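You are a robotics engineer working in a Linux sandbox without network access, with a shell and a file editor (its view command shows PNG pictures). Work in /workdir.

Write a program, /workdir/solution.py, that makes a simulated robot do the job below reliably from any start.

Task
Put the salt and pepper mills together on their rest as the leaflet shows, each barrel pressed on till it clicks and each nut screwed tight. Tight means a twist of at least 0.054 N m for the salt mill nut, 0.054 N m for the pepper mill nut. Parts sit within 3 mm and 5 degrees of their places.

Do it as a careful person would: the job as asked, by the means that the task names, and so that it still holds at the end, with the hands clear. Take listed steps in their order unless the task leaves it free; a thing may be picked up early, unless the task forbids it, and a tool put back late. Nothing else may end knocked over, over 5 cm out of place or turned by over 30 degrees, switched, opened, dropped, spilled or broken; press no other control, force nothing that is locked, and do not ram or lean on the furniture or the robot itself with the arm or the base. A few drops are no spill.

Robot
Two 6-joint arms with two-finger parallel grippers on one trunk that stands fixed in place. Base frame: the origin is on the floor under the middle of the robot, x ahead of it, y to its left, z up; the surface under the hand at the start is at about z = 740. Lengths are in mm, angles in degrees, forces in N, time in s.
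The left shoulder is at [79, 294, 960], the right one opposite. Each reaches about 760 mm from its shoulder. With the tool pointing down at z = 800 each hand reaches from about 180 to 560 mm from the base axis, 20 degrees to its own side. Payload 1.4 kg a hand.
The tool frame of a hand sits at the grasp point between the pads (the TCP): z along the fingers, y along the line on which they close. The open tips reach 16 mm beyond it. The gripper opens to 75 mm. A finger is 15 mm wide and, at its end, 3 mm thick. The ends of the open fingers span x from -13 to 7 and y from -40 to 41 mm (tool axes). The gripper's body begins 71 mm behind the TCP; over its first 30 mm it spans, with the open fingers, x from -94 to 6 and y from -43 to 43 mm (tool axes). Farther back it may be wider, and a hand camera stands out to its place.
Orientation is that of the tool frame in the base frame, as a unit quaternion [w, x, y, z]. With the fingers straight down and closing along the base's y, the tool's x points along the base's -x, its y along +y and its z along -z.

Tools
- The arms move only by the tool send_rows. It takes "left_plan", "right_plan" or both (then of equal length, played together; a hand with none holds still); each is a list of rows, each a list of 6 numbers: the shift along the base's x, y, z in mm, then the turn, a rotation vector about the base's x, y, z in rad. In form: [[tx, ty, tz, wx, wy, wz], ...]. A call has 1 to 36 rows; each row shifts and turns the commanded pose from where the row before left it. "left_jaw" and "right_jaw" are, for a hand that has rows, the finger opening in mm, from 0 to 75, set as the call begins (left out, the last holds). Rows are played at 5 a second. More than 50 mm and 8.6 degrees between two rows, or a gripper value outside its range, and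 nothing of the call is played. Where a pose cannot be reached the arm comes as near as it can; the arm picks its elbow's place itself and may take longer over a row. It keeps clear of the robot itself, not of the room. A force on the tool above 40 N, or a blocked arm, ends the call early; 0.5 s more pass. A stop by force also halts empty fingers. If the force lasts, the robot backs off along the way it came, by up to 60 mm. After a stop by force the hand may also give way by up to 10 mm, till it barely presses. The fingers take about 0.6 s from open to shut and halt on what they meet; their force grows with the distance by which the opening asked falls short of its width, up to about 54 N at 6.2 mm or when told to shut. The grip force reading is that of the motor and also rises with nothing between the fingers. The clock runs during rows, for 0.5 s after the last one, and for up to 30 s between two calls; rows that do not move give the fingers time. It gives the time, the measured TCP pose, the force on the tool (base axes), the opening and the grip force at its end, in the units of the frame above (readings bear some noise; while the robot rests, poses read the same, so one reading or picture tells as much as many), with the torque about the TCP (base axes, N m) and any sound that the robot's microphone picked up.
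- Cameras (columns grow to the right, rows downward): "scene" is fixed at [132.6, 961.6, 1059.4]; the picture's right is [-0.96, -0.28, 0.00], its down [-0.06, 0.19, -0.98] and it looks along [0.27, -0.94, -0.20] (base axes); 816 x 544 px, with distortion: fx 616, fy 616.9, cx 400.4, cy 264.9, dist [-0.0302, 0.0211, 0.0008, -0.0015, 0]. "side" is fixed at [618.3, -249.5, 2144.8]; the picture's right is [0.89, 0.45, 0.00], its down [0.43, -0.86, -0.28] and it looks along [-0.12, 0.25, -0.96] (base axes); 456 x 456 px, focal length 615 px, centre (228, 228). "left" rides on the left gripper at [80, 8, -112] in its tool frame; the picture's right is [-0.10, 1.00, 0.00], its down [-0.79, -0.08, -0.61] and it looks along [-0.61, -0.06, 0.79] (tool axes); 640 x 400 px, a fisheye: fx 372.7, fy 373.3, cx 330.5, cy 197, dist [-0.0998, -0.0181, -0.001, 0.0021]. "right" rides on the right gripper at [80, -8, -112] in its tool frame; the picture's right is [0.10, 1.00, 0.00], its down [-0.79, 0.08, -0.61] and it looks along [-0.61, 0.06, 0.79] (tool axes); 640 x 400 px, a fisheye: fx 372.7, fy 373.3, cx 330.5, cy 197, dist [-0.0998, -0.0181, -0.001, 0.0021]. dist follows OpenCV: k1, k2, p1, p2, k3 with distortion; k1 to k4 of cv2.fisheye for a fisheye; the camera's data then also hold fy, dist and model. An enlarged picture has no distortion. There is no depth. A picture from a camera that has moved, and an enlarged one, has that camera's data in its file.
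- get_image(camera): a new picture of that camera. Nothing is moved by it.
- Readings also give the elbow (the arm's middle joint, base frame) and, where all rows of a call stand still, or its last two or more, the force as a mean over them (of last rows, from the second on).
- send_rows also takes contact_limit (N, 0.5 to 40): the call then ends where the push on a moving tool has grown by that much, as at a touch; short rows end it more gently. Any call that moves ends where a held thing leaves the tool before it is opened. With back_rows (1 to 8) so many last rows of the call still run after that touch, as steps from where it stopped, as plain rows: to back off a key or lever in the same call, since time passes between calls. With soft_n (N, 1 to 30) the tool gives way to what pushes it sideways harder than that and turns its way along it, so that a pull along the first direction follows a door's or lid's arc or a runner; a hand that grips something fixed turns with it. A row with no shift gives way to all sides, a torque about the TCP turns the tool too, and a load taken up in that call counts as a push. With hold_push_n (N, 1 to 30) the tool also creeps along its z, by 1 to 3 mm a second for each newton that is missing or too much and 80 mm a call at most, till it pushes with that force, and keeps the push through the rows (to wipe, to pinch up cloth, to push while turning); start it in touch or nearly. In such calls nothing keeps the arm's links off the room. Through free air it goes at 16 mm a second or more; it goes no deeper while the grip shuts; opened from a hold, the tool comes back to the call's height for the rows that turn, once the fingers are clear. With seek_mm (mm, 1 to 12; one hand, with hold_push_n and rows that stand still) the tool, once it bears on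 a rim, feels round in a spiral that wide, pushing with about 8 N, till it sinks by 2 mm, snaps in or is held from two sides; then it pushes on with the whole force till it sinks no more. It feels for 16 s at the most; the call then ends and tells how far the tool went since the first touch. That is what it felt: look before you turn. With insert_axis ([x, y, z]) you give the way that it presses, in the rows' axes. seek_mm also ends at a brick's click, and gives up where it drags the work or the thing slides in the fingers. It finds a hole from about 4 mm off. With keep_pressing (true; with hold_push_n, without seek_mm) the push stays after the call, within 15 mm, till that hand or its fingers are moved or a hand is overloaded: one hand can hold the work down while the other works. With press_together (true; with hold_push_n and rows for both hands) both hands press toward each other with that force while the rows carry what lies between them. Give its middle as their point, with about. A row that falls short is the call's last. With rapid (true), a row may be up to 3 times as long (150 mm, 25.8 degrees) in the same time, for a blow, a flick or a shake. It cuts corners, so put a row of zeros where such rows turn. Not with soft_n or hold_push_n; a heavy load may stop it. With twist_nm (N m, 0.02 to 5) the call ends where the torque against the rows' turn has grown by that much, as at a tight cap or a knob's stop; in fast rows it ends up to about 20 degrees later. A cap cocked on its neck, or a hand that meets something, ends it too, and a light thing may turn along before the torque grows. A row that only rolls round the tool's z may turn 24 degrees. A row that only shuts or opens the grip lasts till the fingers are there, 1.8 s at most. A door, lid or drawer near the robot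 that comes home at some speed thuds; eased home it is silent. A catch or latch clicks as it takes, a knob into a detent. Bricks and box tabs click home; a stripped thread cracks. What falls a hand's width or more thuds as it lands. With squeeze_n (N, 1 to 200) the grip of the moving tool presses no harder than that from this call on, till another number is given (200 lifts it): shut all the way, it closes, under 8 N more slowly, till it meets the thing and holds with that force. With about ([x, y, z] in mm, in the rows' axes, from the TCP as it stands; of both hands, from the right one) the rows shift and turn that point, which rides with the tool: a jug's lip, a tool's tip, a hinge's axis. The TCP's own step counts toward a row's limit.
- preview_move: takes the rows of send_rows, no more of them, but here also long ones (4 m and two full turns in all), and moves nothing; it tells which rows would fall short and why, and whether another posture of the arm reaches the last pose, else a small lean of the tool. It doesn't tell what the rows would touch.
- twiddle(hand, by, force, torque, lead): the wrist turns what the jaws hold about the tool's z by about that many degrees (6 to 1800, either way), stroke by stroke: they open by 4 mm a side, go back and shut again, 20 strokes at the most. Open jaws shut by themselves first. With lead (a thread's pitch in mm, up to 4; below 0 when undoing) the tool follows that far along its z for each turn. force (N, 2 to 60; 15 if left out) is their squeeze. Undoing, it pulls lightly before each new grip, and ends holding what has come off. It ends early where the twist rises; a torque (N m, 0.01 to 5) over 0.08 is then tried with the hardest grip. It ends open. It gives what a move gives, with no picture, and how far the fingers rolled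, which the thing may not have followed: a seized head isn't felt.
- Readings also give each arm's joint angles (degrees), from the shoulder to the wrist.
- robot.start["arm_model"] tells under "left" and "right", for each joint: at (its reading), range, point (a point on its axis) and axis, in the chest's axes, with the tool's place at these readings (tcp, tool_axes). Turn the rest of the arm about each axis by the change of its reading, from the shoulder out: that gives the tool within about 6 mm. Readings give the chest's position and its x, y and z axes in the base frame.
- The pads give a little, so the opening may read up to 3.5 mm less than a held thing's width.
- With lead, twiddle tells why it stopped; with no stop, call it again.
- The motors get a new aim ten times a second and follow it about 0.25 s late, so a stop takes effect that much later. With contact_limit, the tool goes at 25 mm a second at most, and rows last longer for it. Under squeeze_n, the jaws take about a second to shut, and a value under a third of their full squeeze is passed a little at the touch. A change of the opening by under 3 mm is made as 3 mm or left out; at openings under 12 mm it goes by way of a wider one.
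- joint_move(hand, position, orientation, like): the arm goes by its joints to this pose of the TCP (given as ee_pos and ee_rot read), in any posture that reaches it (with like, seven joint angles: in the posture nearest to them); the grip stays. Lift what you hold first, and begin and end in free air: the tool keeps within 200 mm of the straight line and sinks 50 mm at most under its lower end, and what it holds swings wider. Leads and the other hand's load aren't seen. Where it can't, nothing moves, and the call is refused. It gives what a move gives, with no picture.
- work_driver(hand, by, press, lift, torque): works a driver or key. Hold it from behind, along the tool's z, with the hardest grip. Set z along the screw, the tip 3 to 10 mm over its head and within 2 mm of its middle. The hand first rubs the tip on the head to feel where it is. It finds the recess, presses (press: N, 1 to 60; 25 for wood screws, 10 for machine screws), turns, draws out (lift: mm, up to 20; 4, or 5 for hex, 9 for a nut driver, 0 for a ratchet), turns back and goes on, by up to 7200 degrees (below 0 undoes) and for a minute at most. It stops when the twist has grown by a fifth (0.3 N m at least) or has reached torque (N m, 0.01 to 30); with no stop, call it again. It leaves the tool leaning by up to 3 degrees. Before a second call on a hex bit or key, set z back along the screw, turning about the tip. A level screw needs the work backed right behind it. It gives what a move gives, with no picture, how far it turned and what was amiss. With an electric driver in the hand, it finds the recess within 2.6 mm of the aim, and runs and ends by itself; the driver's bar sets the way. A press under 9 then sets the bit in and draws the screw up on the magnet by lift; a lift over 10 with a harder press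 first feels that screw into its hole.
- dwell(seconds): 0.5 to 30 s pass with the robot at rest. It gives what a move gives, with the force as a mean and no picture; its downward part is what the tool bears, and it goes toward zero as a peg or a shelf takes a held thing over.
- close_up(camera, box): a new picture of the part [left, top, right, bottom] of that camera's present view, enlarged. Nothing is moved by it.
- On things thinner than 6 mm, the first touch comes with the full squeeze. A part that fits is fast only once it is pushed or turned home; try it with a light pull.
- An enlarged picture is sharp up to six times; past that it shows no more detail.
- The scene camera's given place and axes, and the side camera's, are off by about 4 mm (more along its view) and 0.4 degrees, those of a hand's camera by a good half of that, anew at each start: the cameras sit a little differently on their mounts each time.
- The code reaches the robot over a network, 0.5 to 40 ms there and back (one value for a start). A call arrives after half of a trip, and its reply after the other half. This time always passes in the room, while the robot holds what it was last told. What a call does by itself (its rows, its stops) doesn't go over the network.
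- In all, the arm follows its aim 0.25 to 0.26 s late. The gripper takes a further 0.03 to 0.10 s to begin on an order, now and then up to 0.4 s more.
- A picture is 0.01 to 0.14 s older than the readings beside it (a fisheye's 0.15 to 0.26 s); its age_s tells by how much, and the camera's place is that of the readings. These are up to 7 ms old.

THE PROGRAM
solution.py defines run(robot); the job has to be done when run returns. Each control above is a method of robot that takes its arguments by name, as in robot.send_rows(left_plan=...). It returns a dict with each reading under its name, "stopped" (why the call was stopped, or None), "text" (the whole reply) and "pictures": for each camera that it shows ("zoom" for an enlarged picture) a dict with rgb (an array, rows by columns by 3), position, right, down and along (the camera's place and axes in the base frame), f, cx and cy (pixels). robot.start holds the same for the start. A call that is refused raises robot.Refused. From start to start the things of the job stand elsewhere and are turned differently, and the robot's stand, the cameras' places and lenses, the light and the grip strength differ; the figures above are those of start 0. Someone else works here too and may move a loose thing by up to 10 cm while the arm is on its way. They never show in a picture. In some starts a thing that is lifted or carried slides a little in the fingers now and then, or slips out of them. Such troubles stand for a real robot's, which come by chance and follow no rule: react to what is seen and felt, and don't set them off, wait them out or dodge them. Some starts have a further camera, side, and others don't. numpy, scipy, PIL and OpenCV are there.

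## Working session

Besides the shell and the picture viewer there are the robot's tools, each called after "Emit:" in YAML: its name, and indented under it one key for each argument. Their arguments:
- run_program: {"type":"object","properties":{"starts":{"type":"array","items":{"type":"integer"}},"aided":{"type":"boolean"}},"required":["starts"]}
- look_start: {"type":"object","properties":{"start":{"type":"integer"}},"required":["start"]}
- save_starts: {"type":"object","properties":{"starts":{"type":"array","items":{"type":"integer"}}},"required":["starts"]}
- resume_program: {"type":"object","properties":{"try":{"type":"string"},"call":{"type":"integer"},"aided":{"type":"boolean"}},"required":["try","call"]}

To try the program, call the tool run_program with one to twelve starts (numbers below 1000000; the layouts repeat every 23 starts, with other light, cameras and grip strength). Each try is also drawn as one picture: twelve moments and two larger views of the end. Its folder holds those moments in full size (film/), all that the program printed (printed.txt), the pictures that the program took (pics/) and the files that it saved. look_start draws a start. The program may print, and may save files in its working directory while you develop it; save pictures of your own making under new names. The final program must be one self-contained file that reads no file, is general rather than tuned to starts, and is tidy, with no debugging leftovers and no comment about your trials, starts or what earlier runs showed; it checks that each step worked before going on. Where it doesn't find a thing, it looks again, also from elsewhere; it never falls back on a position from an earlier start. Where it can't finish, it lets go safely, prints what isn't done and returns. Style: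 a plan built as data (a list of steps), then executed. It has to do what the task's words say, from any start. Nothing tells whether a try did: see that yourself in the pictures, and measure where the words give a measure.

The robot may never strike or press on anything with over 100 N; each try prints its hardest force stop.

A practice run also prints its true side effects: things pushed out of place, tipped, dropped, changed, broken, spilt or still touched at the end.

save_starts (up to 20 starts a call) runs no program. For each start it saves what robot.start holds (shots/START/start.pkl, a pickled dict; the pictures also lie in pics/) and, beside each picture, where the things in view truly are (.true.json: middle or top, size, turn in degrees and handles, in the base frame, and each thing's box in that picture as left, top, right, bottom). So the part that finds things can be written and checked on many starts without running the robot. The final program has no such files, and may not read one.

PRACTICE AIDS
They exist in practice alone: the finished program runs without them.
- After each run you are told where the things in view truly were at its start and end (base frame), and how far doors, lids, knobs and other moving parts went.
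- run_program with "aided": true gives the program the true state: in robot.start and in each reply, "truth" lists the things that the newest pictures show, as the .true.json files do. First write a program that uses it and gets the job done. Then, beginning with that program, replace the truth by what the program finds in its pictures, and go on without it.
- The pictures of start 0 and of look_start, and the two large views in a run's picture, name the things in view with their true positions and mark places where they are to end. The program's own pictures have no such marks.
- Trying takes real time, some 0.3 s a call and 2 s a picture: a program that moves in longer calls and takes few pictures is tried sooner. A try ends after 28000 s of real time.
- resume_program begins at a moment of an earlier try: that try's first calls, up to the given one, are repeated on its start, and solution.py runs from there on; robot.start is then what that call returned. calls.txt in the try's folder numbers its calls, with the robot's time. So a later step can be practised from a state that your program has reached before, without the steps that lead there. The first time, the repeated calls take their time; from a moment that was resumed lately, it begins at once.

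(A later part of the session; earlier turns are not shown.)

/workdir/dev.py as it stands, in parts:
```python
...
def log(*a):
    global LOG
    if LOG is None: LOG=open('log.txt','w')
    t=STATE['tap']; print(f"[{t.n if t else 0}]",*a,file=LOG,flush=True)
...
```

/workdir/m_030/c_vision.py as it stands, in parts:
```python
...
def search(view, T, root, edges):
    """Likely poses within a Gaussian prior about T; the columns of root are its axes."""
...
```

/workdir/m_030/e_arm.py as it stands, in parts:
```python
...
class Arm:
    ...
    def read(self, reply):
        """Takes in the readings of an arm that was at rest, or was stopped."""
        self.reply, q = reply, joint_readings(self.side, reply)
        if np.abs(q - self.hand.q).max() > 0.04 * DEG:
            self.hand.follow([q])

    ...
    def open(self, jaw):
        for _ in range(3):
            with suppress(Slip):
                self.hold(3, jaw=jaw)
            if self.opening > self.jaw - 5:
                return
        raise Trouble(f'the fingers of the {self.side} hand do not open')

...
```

```bash
cd /workdir && cat > /tmp/t.py <<'EOF'
import glob,re,numpy as np
for kind in ('collar','ring'):
  rows=[]
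  for f in sorted(glob.glob('runs/02[67]_start*/log.txt')+glob.glob('runs/030_start*/log.txt')):
    L=open(f,errors='ignore').read().split('\n'); p=None
    for i,l in enumerate(L):
        a=re.search(rf'PLAN {kind} .* pitch (\S+)',l)
        if a: p=float(a[1])
        a=re.search(rf'grip {kind} (\S+) .*pads on part \[(.*)\]',l)
        if a and abs(p)<91:
            v=np.array(a[2].split(),float); r=np.radians(p); corner=v[2]-7*np.cos(r)-(6.5 if p>0 else 5.5)*abs(np.sin(r))
            nxt=[x for x in L[i+1:i+60] if 'TROUBLE' in x or '=====' in x or 'SEATED' in x or 'PLAN' in x][:1]
            rows.append((corner,p,float(a[1]),v[2],f[5:-8],'REGRIP' if 'REGRIP' in l else (nxt[0][-45:] if nxt and 'TROUBLE' in nxt[0] else '')))
  print(kind,len(rows))
  print(' | '.join(f'{r[0]:.1f} p{r[1]:.0f} w{r[2]:.0f}'+(f' **{r[5][-28:]}' if r[5] else '') for r in sorted(rows)))
EOF
python3 - < /tmp/t.py
```

```text
collar 79
6.7 p45 w40 | 6.7 p36 w40 **REGRIP | 6.7 p36 w40 | 7.0 p36 w0 **r is not between the fingers | 7.0 p36 w40 | 7.3 p30 w39 | 7.5 p36 w0 **r is not between the fingers | 7.7 p45 w0 **r is not between the fingers | 8.3 p30 w23 | 8.3 p36 w0 **r is not between the fingers | 8.3 p36 w39 **pose is now the measured one | 8.3 p42 w23 | 8.4 p45 w39 | 8.7 p42 w23 | 8.8 p30 w23 | 8.8 p30 w23 | 9.0 p24 w23 | 9.0 p36 w31 | 9.0 p18 w23 | 9.1 p24 w23 | 9.1 p42 w0 **r is not between the fingers | 9.2 p36 w4 **r is not between the fingers | 9.2 p54 w22 | 9.2 p18 w22 | 9.2 p18 w23 **pose is now the measured one | 9.2 p42 w23 | 9.2 p42 w23 | 9.3 p24 w22 | 9.3 p36 w22 | 9.4 p24 w22 | 9.4 p30 w22 | 9.4 p36 w23 | 9.5 p36 w23 | 9.5 p18 w23 | 9.5 p42 w23 | 9.6 p24 w23 | 9.6 p36 w23 | 9.6 p36 w23 | 9.7 p24 w22 | 9.7 p48 w23 | 9.7 p36 w23 | 9.7 p42 w22 | 9.8 p30 w22 | 9.8 p42 w31 | 9.9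 p30 w23 | 10.0 p36 w23 | 10.2 p24 w23 | 10.3 p18 w23 | 10.4 p24 w23 | 10.4 p18 w22 | 10.4 p51 w22 | 10.6 p36 w22 | 10.7 p45 w23 | 10.7 p36 w23 | 10.7 p18 w23 | 10.7 p42 w22 | 10.8 p18 w22 | 10.8 p18 w22 | 10.8 p18 w22 | 10.9 p48 w23 | 11.0 p36 w0 **r is not between the fingers | 11.1 p18 w23 | 11.2 p24 w23 | 11.2 p36 w22 **pose is now the measured one | 11.3 p42 w23 | 11.4 p36 w23 | 11.4 p54 w23 | 11.6 p18 w23 | 11.7 p45 w22 | 11.8 p18 w23 **pose is now the measured one | 11.9 p24 w23 | 12.4 p30 w23 | 12.7 p30 w23 | 12.8 p30 w23 | 13.4 p18 w23 | 13.5 p42 w23 | 13.6 p24 w0 **r is not between the fingers | 13.6 p24 w22 | 16.2 p24 w0 **r is not between the fingers
ring 78
5.2 p54 w33 ** held up 6 mm above its seat | 7.3 p-42 w33 | 7.8 p51 w33 | 8.3 p-36 w33 | 8.3 p54 w33 | 8.4 p54 w33 **of the reach of the left arm | 8.5 p18 w33 **pose is now the measured one | 8.7 p54 w33 | 8.8 p54 w33 | 8.9 p54 w33 | 8.9 p51 w33 | 9.1 p54 w33 | 9.3 p54 w33 | 9.5 p-36 w33 | 9.5 p54 w33 | 9.5 p54 w33 | 9.5 p54 w33 | 9.6 p54 w33 | 9.6 p54 w33 | 9.6 p54 w33 | 9.7 p54 w32 | 9.7 p54 w33 | 9.7 p54 w33 | 9.8 p54 w33 | 9.9 p24 w33 | 9.9 p54 w33 | 9.9 p51 w33 | 10.0 p54 w33 | 10.1 p54 w33 | 10.2 p-42 w33 | 10.3 p-24 w33 | 10.3 p-30 w33 | 10.3 p54 w33 | 10.4 p-30 w33 | 10.5 p54 w33 | 10.5 p51 w33 | 10.6 p54 w33 | 10.7 p-30 w33 | 10.7 p-30 w33 | 10.7 p-36 w33 | 10.7 p54 w33 | 10.7 p54 w33 | 10.7 p54 w33 | 10.7 p51 w33 | 10.8 p54 w33 | 10.8 p54 w33 | 10.8 p54 w33 | 10.9 p-24 w33 | 10.9 p54 w33 | 10.9 p54 w33 | 10.9 p54 w33 | 10.9 p18 w33 | 11.0 p54 w33 | 11.0 p54 w33 | 11.1 p-24 w33 | 11.2 p-12 w33 | 11.2 p54 w33 | 11.3 p-30 w33 | 11.4 p54 w33 | 11.5 p-24 w33 | 11.5 p54 w33 | 11.5 p54 w33 | 11.8 p54 w33 | 12.0 p-24 w33 | 12.0 p54 w32 | 12.2 p-30 w33 | 12.2 p54 w33 | 12.6 p54 w33 | 12.7 p-24 w33 | 13.3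 p-30 w33 | 13.4 p-18 w33 **ft is not where it should be | 13.5 p51 w33 | 14.0 p51 w33 | 14.1 p-24 w33 | 14.2 p-12 w33 | 14.9 p51 w33 | 15.3 p-18 w33 | 17.9 p51 w33 **REGRIP
```

```bash
cd /workdir && ls && wc -l m/*.py && cat m/g_planner.py
```

```text
build.py
cal2.py
calib.pkl
calib.py
calib2.pkl
ck.py
cmdp.py
det.pkl
dev.py
ed.py
errm.py
errm2.py
keys.pkl
lay.py
lg.sh
lr.sh
m
m_018
m_020
m_021
m_022
m_023
m_026
m_027
m_030
mk.sh
mock.py
mont.py
obs.pkl
old
p1.py
p2.py
par.pkl
path285.pkl
pics
replay.py
runs
shapes0.py
shots
solution.py
src
start0
survey.pkl
t_a.py
t_arm.py
t_blk.py
t_block.py
t_burr.py
t_cal.py
t_crop.py
t_dbg.py
t_det.py
t_det2.py
t_det3.py
t_drop.py
t_drop2.py
t_fin.py
t_fin2.py
t_fr.py
t_hand.py
t_j.py
t_key2.py
t_key3.py
t_key3b.py
t_keys.py
t_lost.py
t_nut.py
t_obs.py
t_ov.py
t_r.py
t_tone.py
t_x4.py
tapio.py
tr.sh
trk.py
x1.py
x2.py
x3.py
x4.py
x5.py
x6.py
x7.py
x8.py
   210 m/a_geometry.py
   296 m/b_shapes.py
   235 m/c_vision.py
   182 m/d_belief.py
   195 m/e_arm.py
   346 m/f_scene.py
   381 m/g_planner.py
   806 m/h_job.py
  2651 total
from f_scene import *


# ---------------------------------------------------------------- choosing grasps, places and paths

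# Grasps by the lean of the hand and its bearing. The last leans hold the part with the very tips, to reach farther.
USUAL_LEANS, FAR_LEANS = np.r_[-150:151:6, 45:64:6], np.r_[45:61:1.5]
PITCHES, BEARINGS = np.meshgrid(np.r_[USUAL_LEANS, FAR_LEANS] * DEG, np.arange(36) * 10 * DEG, indexing='ij')
SHALLOW = np.repeat([0, 3.5], [len(USUAL_LEANS), len(FAR_LEANS)])[:, None]
GRASPS = tool_turn(BEARINGS, PITCHES) @ shift(*-GRIP_POINT) @ shift(z=-SHALLOW)
TURNS = spin(2, BEARINGS[0])
BODY_HULLS = [PALM_HULL, Hull(box_corners((-75, -30, -190), (-13, 30, -101))), Hull(box_corners((-20, -14, -136), (72, 14, -114)))]
CAMERA_CORNERS = box_corners((-13, -13, -23), (13, 13, 2))
LINK_BALLS = ((2, (0, 0, 0), 45), (2, (-60, 0, 60), 34), (2, (-60, 0, 130), 32), (2, (-60, 0, 190), 30),
              (3, (0, 0, 0), 38), (3, (-55, 0, 74), 40), (3, (0, 0, 74), 38))
SHELF_FRONT, SHELF_TOP, UPPER_ARM_RADIUS = 174, 900, 54
DETOUR = 7.0
WISHED_STOPS = ((330, 0), (450, 0), (560, 0), (330, 200), (330, -200), (470, 230), (470, -230))
BEARINGS_LYING = (-90, -45, 0, 45, 90)
BARREL_GRIP, SIDE_GRIP, BACK_OFF = 79, 12, 55

# A place for a part: its pose, the motions that the hand also makes there, the things that the fingers
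# may come close to, and what the rest of the way costs for each of the TURNS of the part.
Place = namedtuple('Place', 'pose motions beside onward')


def grasps(kind):
    """The poses of a hand that holds the part, in the part's axes."""
    return shift(z=np.where(np.abs(PITCHES) < 91 * DEG, *PARTS[kind].grips)) @ GRASPS


def origin_of(part):
    return Place(part.keyed_pose, [shift(z=HOVER)], [part.parent] if part.parent else [], None)


def short_of(value, wanted, scale):
    return (np.maximum(wanted - value, 0) / scale) ** 2


def cheapest(turned_costs, place):
    return (turned_costs + place.onward[:, None, None, None]).min(0)


def skins(things):
    return np.concatenate([np.empty((0, 3))] + [carry(thing.pose, thing.shape.skin) for thing in things])


def link_balls(arm, q):
    frames = links(arm.side, q)
    return [(carry(arm.hand.stand() @ frames[k], np.array([centre], float)), radius) for k, centre, radius in LINK_BALLS]


def hand_corners(arm, opening):
    """The corners of the fingers, and those of the rest of the hand."""
    finger = np.concatenate([hull.corners for hull in FINGER_HULLS]) + [0, opening / 2, 0]
    body = [hull.corners for hull in BODY_HULLS] + [carry(arm.camera.local, CAMERA_CORNERS)]
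    return np.r_[finger, finger * [1, -1, 1]], np.concatenate(body)


def wires(hulls, step):
    """Points on the lines between the corners of each hull, one for each cell of this size."""
    lines = [polyline(ends, step / 3).points for corners in hulls for ends in itertools.combinations(corners, 2)]
    points = np.concatenate([*hulls, *lines])
    return points[np.unique(np.round(points / step), axis=0, return_index=True)[1]]


FINGER_WIRES = wires([hull.corners * [1, sign, 1] + [0, 30 * sign, 0] for hull in FINGER_HULLS for sign in (1, -1)], 14)
BODY_WIRES = wires([hull.corners + 10 * np.sign(hull.corners - hull.corners.mean(0)) for hull in BODY_HULLS], 20)
BALL = unit(np.delete(grid(*[[-1, 0, 1]] * 3), 13, axis=0))


def gaps(arm, T, q, opening, points, off_fingers=True):
    """For each pose, the least distance from the arm to the points; off_fingers marks those that count for the fingers."""
    local = carry(inverse(T), points)
    near = ((local - [-10, 0, -85]) ** 2).sum(-1) < 150 ** 2
    X = local[near]
    beside = np.c_[X[:, 0], np.abs(X[:, 1]) - opening / 2, X[:, 2]]
    to_fingers = np.min([hull.distance(beside) for hull in FINGER_HULLS], axis=0) + 99 * ~np.broadcast_to(off_fingers, near.shape)[near]
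    to_body = [hull.distance(X) for hull in BODY_HULLS + [Hull(carry(arm.camera.local, CAMERA_CORNERS))]]
    gap = np.full(near.shape, 50.0)
    gap[near] = np.min([to_fingers] + to_body, axis=0)
    gap, high = gap.min(1, initial=50), points[points[:, 2] > TABLE + 45]
    for centres, radius in link_balls(arm, q):
        gap = np.minimum(gap, cdist(centres[:, 0], high).min(1, initial=999) - radius)
    return gap


def own_gaps(arm, q, corners):
    """For each set of joint angles, the least distance from the hand's corners to the trunk's shelf and to the upper arm."""
    frames = links(arm.side, q)
    x, _, z = np.moveaxis(carry(frames[-1], corners), -1, 0)
    from_shoulder = carry(inverse(frames[1]) @ frames[-1], corners)
    to_arm = np.linalg.norm(from_shoulder - np.clip(from_shoulder, 0, UPPER_ARM * UP), axis=-1) - UPPER_ARM_RADIUS
    return np.minimum(np.maximum(x - SHELF_FRONT, z - SHELF_TOP), to_arm).min(1)


class Planner:
    def __init__(self, scene, arms):
        self.scene, self.arms = scene, arms
        self.floor, self.span = 920.0, (-450.0, 450.0)
        self.strangers = np.empty((0, 3))
        self.latest, self.shunned, self.ignored = [], [], []

    def shun_latest(self):
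        """Makes postures like that of the latest route's end dearer, since they led to trouble."""
        self.shunned += self.latest

    def take_stock(self):
        """Opens the space over the table once all parts are found, and notes what else stands there."""
        known, busy = skins(self.scene.things), self.scene.busy
        busy[cdist(TABLE_CELLS[:, :2], known[:, :2]).min(1) < 28] = 0
        cells = TABLE_CELLS[np.isfinite(busy) & (busy > BARE) & (TABLE_CELLS[:, :2] % 20 == 0).all(1)]
        self.strangers = np.concatenate([cells + height * UP for height in (20, 60)])
        self.floor, self.span = TABLE, (min(-450, known[:, 1].min() - 70), max(450, known[:, 1].max() + 70))

    def obstacles(self, arm, now=False):
        """The things, and points on the other arm: where it is now, or else where it will be."""
        other, points = arm.other, []
        for T in [other.hand.pose] if now else other.stations:
            points += [carry(T, np.r_[FINGER_WIRES, BODY_WIRES, carry(other.camera.local, CAMERA_CORNERS)])]
            points += [centre + radius * BALL for centre, radius in link_balls(other, other.hand.readings_for(T)[0])]
        return [thing for thing in self.scene.things if thing not in [arm.held, *self.ignored]], np.concatenate(points)

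    def clearance(self, arm, T, q, opening, beside=(), absent=(), now=False):
        """For each pose, the least distance to any thing, the table, the robot or the limits of the free space."""
        things, other_arm = self.obstacles(arm, now)
        far = np.r_[skins(thing for thing in things if thing not in [*beside, *absent]), other_arm]
        points = np.r_[far, skins(thing for thing in things if thing in beside and thing not in absent)]
        gap = gaps(arm, T, q, opening, points, np.arange(len(points)) < len(far))
        fingers, body = hand_corners(arm, opening)
        _, y, z = np.moveaxis(np.concatenate([carry(T, fingers) + 7 * UP, carry(T, body)], 1), -1, 0)
        limits = np.min([z - self.floor, y - self.span[0], self.span[1] - y], axis=(0, 2))
        return np.min([gap, limits, own_gaps(arm, q, np.r_[fingers, body])], axis=0)

    def room(self, arm, T, opening, absent=()):
        return self.clearance(arm, T[None], arm.hand.readings_for(T[None])[0], opening, absent=absent)[0]

    def roomiest(self, arm, T, width, absent=()):
        """The opening that keeps the fingers farthest both from a part of this width and from all else."""
        openings = np.minimum(width + np.array([14, 22, 30]), 75)
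        return min(openings, key=lambda opening: np.exp((width - opening) / 8) + np.exp(-self.room(arm, T, opening, absent) / 4))

    def strain(self, arm, T, opening, beside=(), absent=(), sight=None):
        """A cost for each pose of the hand, infinite where it cannot go; sight is a point that it should see."""
        q, room = arm.hand.readings_for(T)
        cost = np.full(len(T), np.inf)
        able = np.flatnonzero((room > 2 * DEG) & (carry(T, np.concatenate(hand_corners(arm, opening)))[..., 2].min(1) > self.floor - 5))
        if not len(able):
            return cost
        gap = self.clearance(arm, T[able], q[able], opening, beside, absent)
        able, gap = able[gap > 1.5], gap[gap > 1.5]
        T, q = T[able], q[able]
        cost[able] = short_of(room[able], 12 * DEG, 5 * DEG) + short_of(gap, 16, 4.5) + (q[:, 5] / 2.2) ** 2 + (q[:, 4] - np.pi / 2) ** 2
        cost[able] += 2 * (gaps(arm, T, q, opening, self.strangers, False) < 8)
        for posture in (posture for other, posture in self.shunned if other is arm):
            cost[able] += 4 * np.exp(-((q - posture) ** 2).sum(1) / (28 * DEG) ** 2)
        if sight is not None:
            things, other_arm = self.obstacles(arm)
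            points = np.r_[skins(thing for thing in things if thing not in [*beside, *absent]), other_arm]
            eyes = (T @ arm.camera.local)[:, :3, 3]
            for part in (0.2, 0.4, 0.55, 0.7, 0.82):
                cost[able] += 1.4 * (cdist(eyes + part * (sight - eyes), points).min(1, initial=99) < 15)
        return cost

    def strain_at(self, arm, part, place, T):
        """The cost of each pose of a hand that takes the part from the place or brings it there."""
        opening = min(75, PARTS[part.kind].width + 14)
        cost = self.strain(arm, T, opening, [part, *place.beside], [part], carry(place.pose, part.shape.centre[None])[0])
        for motion in place.motions:
            able = np.isfinite(cost)
            cost[able] = np.maximum(cost[able], self.strain(arm, motion @ T[able], opening, [part, *place.beside], [part]))
        return cost + ((np.arccos(np.clip(-T[:, 2, 2], -1, 1)) - 20 * DEG) / (35 * DEG)) ** 2

    def grasp_costs(self, part, place):
        """The cost of each grasp by each arm, with the part at the place."""
        T = (place.pose @ grasps(part.kind)).reshape(-1, 4, 4)
        costs = np.full((2, len(T)), np.inf)
        sound = np.isfinite(self.grasp_faults(part)).ravel()
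        costs[:, sound] = [self.strain_at(arm, part, place, T[sound]) for arm in self.arms]
        return costs.reshape(2, *PITCHES.shape)

    @staticmethod
    def grasp_faults(part):
        """The cost of each grasp as such: the part has to stay off the palm and in sight, and its lugs or corners off the pads."""
        held = inverse(grasps(part.kind)[:, 0])
        gap = np.min([hull.distance(carry(held, part.shape.skin)).min(1) for hull in BODY_HULLS], axis=0)
        bottom = held[:, :3, 3] - camera_mount('left')[:3, 3]
        cost = np.where(gap > 5, short_of(np.arctan2(-bottom[:, 0], bottom[:, 2]), 14 * DEG, 4 * DEG), np.inf)[:, None] + 2 * SHALLOW + 0 * BEARINGS
        if part.kind == 'ring':
            aside = np.abs(wrap(BEARINGS, np.pi))
            cost = cost + np.where(aside < 45 * DEG, (aside / (35 * DEG)) ** 2, 2 * DETOUR)
        return cost + (part.kind == 'shaft') * (wrap(BEARINGS, np.pi / 2) / (17 * DEG)) ** 2

    def free_places(self, part, poses=None):
        """Places on the bare table where the part can be set down on its way: in these poses, or else upright or lying."""
        others = skins(thing for thing in self.scene.things if thing is not part)
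        taken, shape, places = cKDTree(np.r_[others, TABLE_CELLS[self.scene.busy > BARE]][:, :2]), part.shape, []
        if poses is None:
            lying_down = part.kind in ('shaft', 'barrel') or tilt(part.pose) > 25 * DEG
            poses = [spin(2, bearing * DEG) @ T for T in shape.restings if lying_down and abs(T[2, 2]) < 0.2 for bearing in BEARINGS_LYING]
            poses += shape.restings[:part.kind != 'shaft']
        for T in poses:
            spine = carry(T, np.linspace(0, shape.height, 5)[:, None] * UP)
            room = taken.query((TABLE_CELLS[:, None] + spine)[..., :2])[0].min(1) - shape.radius
            for wish in WISHED_STOPS if room.max() > 16 else []:
                merit = np.where(room > 16, 1.5 * np.minimum(room, 55) - np.linalg.norm(TABLE_CELLS[:, :2] - wish, axis=1), -np.inf)
                places.append(Place(shift(*TABLE_CELLS[merit.argmax()]) @ T, [shift(z=HOVER)], [], np.zeros(len(TURNS))))
        return places

    def turned_costs(self, part, place):
        """The cost of each grasp by each arm, for each of the TURNS of the part at the place."""
        costs = self.grasp_costs(part, place).astype(np.float32)
        return np.stack([np.roll(costs, -k, axis=-1) for k in range(len(TURNS))])

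    def detours(self, part, goal):
        """The stops where the part may be taken anew, and for each grasp what the way on from it then costs."""
        faults, stops = self.grasp_faults(part), self.free_places(part)
        onward, tables = cheapest(self.turned_costs(part, goal), goal), [self.turned_costs(part, stop) for stop in stops]
        for _ in range(3):
            stops = [stop._replace(onward=(costs + faults + onward).min((1, 2, 3)) + DETOUR) for stop, costs in zip(stops, tables)]
            onward = np.min([onward] + [cheapest(costs, stop) for stop, costs in zip(stops, tables)], axis=0)
        return stops, onward

    def plan(self, part, origin, goal=None):
        """The arm and the grasp, if there are any, for the next leg of the part's way to the goal, or else to any free place."""
        first = self.grasp_costs(part, origin) + self.grasp_faults(part)
        ends = [goal] if goal else self.free_places(part)
        total = first + np.min([cheapest(self.turned_costs(part, end), end) for end in ends], axis=0, initial=np.inf)
        if goal and total.min() > DETOUR + 5:
            total = first + self.detours(part, goal)[1]
        if not np.isfinite(total.min()):
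            return None, None
        which, *grasp = np.unravel_index(total.argmin(), total.shape)
        note('plan', part, self.arms[which], grasp, first[which][tuple(grasp)], total.min())
        return self.arms[which], grasps(part.kind)[tuple(grasp)]

    def blockers(self, part, origin, goal, loose):
        """Those of the loose things that are in the way of the grasp that would be best without them, the worst first."""
        self.ignored = loose
        arm, grasp = self.plan(part, origin, goal)
        self.ignored = []
        if arm is None:
            return []
        T = shift(z=np.array([0, HOVER])) @ origin.pose @ grasp
        gap = {thing: gaps(arm, T, arm.hand.readings_for(T)[0], PARTS[part.kind].width + 14, skins([thing])).min() for thing in loose}
        return sorted((thing for thing in loose if gap[thing] < 5), key=gap.get)

    def best_turn(self, arm, place):
        """The least cost of going on by way of the place with the part as it sits in the hand, and its pose there."""
        part = arm.held
        poses = place.pose @ TURNS @ spin(2, -part.key)
        costs, able = place.onward.astype(float), np.isfinite(place.onward)
        if able.any():
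            costs[able] += self.strain_at(arm, part, place, poses[able] @ inverse(part.local))
        return costs.min(), place, poses[costs.argmin()]

    def choose_place(self, arm, goal):
        """Where the held part goes next, to the goal or to a stop, and its pose there, if it can go anywhere as it is held."""
        options = [self.best_turn(arm, goal)]
        if options[0][0] > DETOUR + 5:
            options += [self.best_turn(arm, stop) for stop in self.detours(arm.held, goal)[0]]
        cost, place, T = min(options, key=lambda option: option[0])
        note('place', cost, place is goal, T[:3, 3])
        return (place, T) if np.isfinite(cost) else (None, None)

    def presser(self, barrel, upright, beside):
        """The arm and the grasp, by the barrel's top, that give way least when they push it down.

        The pads hold it upright only along the line on which they close, so that should be the way it leans.
        """
        options = shift(z=BARREL_GRIP) @ tool_turn(*grid(BEARINGS[0], np.arange(-6, 55, 6) * DEG).T)
        unheld = np.cross((upright @ options)[:, :3, 1], barrel.pose[:3, 2])[:, 2]
        best = (np.inf, None, None)
        for arm in self.arms:
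            places = (upright, barrel.pose, shift(z=HOVER) @ barrel.pose)
            costs = np.max([self.strain(arm, T @ options, 75, beside, sight=barrel.centre) for T in places], axis=0)
            for k in np.flatnonzero(np.isfinite(costs)):
                give = (rises(arm.side, arm.hand.readings_for(upright @ options[k])[0], GRIP_POINT) ** 2 / STIFFNESS).sum()
                best = min(best, (costs[k] + 3 * give + (unheld[k] / (2 * DEG)) ** 2, arm, options[k]), key=lambda option: option[0])
        if best[1] is None:
            raise Trouble('no hand reaches the top of the barrel')
        return best[1:]

    def stroke(self, arm, nut, beside, longest):
        """The merit, the first pose and the angle of the longest easy stroke in which the arm turns the nut clockwise."""
        place = Place(shift(*nut.pose[:3, 3]), [shift(z=25)], beside, None)
        usable = np.isfinite(self.grasp_faults(nut)[:, 0]) & (np.abs(PITCHES[:, 0] - 15 * DEG) < 40 * DEG) & (SHALLOW[:, 0] == 0)
        T = place.pose @ grasps('nut')[usable]
        costs = self.strain_at(arm, nut, place, T.reshape(-1, 4, 4)).reshape(T.shape[:2]) + self.grasp_faults(nut)[usable]
        steps = np.arange(round(longest / (10 * DEG)) + 1)
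        merits = (steps[:, None, None] - 2 * np.maximum.accumulate([np.roll(costs, k, axis=-1) for k in steps]))[3:]
        count, *grasp = np.unravel_index(merits.argmax(), merits.shape)
        return merits.max(), T[tuple(grasp)], (count + 3) * 10 * DEG

    def side_grips(self, arm, head, beside):
        """The easiest poses, with their costs, in which the arm holds the head from the side."""
        yaws, pitches = np.meshgrid(BEARINGS[0, ::2], np.arange(60, 103, 6) * DEG, indexing='ij')
        T = shift(*head.pose[:3, 3] + SIDE_GRIP * UP) @ tool_turn(yaws, pitches) @ shift(*-GRIP_POINT)
        costs = np.maximum(*(self.strain(arm, T.reshape(-1, 4, 4) @ shift(z=-back), 75, beside) for back in (0, BACK_OFF)))
        costs = costs.reshape(yaws.shape) + ((pitches - 92 * DEG) / (18 * DEG)) ** 2
        return [(costs[k].min(), T[k, costs[k].argmin()]) for k in np.argsort(costs.min(1))[:6]]

    def side_views(self, arm, nut, _):
        """Poses, with their costs, from which the arm sees the nut from the side."""
        bearing = np.arctan2(*(nut.centre - shoulder(arm.side))[1::-1])
        return [self.vantage(arm, nut.pose[:3, 3], 310, bearing + aside * DEG, 50 * DEG) for aside in (-35, 0, 35)]

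    def two_hands(self, stations, part, nut, beside, longest):
        """The arm that helps, with its pose, and the arm that turns the nut, with its first pose and its stroke.

        stations gives the poses in which an arm can help at the part.
        """
        options = []
        for helper, turner in (self.arms, self.arms[::-1]):
            for cost, station in stations(helper, part, beside):
                if np.isfinite(cost):
                    with helper.stationed([station]):
                        merit, T, angle = self.stroke(turner, nut, beside, longest)
                    options.append((merit - 2 * cost, helper, station, turner, T, angle))
        merit, *choice = max(options, key=lambda option: option[0], default=[-np.inf])
        if not np.isfinite(merit):
            raise Hopeless('the hands cannot work at the nut together')
        note('stroke', choice, merit)
        return choice

    def vantage(self, arm, point, distance, yaw, pitch, across=None):
        """The cost and the pose of a hand whose camera sees the point from about this distance and direction.

        With across, another camera's line of sight, it looks across that line rather than along the yaw.
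        """
        options = grid(np.arange(-125, 126, 12.5) * DEG, np.arange(-18, 55, 8) * DEG, distance + np.array([0, 50, 110, 180]))
        ahead = arm.camera.local[:3, 3] + options[:, 2:] * [-np.sin(23 * DEG), 0, np.cos(23 * DEG)]
        T = shift(*point) @ tool_turn(options[:, 0], options[:, 1]) @ shift(*-ahead.T)
        cost = (((options - [yaw, pitch, distance]) / [25 * DEG if across is None else np.pi, 15 * DEG, 70]) ** 2).sum(1)
        if across is not None:
            cost += (unit(point - (T @ arm.camera.local)[:, :3, 3]) @ unit(across) / 0.35) ** 2
        cost += self.strain(arm, T, 75, sight=point)
        able = np.isfinite(cost)
        if able.any():
            cost[able] += short_of(self.clearance(arm, T[able], arm.hand.readings_for(T[able])[0], 75), 30 if across is None else 48, 8)
        return cost.min(), T[cost.argmin()]

    @staticmethod
    def way_up(arm, T, level, back):
        """Joint angles that draw the hand back along its fingers and raise it to the level, drawing in and leaning no more than it must."""
        q, room = arm.hand.readings_for(T @ shift(z=-back))
        T, corners = (T @ shift(z=-back), [q]) if back and room > 0 else (T, [])
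        inward = unit((shoulder(arm.side) - T[:3, 3]) * [1, 1, 0])
        options = grid(np.arange(-40, 241, 20.0), np.arange(0, 51, 10) * DEG)
        options = options[np.argsort(np.abs(options[:, 0]) + 150 * options[:, 1])]
        poses = shift(*(T[:3, 3] + options[:, :1] * inward).T)
        poses[:, :3, :3] = Rotation.from_rotvec(options[:, 1:] * np.cross(UP, inward)).as_matrix() @ T[:3, :3]
        for rise in np.linspace(0, level - T[2, 3], max(0, int((level - T[2, 3]) / 45) + 2))[1:] if level > T[2, 3] else []:
            q, room = arm.hand.readings_for(shift(z=rise) @ poses)
            corners.append(q[(room > 4 * DEG).argmax()])
        return corners

    def route(self, arm, goal, opening):
        """Joint angles along a path to the goal that keeps well clear of everything, and the pace that is safe at each."""
        options, self.latest = [], [(arm, arm.hand.readings_for(goal)[0])]
        things, other_arm = self.obstacles(arm, now=True)
        for level, back in [(830, 0), (890, 0), *itertools.product((0, 945, 1000, 1055), (0, 30, 100))]:
            corners = [*self.way_up(arm, arm.hand.pose, level, back), *self.way_up(arm, goal, level, back)[::-1], arm.joints(goal)]
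            along, angles_at = joint_path(arm.side, np.array([arm.hand.q, *corners]))
            marks = crowded_ends(along[-1], int(along[-1] / 9) + 12)
            q = angles_at(marks)
            first, last = arm.hand.bend(q[0]), arm.hand.bend(q[-1])
            T = arm.hand.stand() @ forward(arm.side, q + first + np.outer(marks / marks[-1], last - first))
            gap = self.clearance(arm, T, q, opening, now=True)
            if arm.held:
                held, shape = T @ arm.held.local, arm.held.shape
                gap = np.minimum(gap, shape.distance(carry(inverse(held), np.r_[skins(things), other_arm])).min(1))
                gap = np.minimum(gap, carry(held, shape.skin)[..., 2].min(1) - TABLE)
            if gap.min() > min(3, gap[0] - 2.5, gap[-1] - 2.5):
                straying = 3 + 0.03 * np.minimum(np.minimum(marks, marks[::-1]), 150)
                risk = sum(60 * zone.max() for zone in np.array_split(np.exp(-gap / straying), 5))
                crossing = (gaps(arm, T, q, opening, self.strangers) < 20).mean()
                options.append((along[-1] / 350 + risk + 8 * crossing, q[1:], np.clip(0.7 * gap, 5, 32)))
        if not options:
            raise NoPath(f'no free path is found for the {arm.side} arm')
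        return min(options, key=lambda option: option[0])[1:]
```

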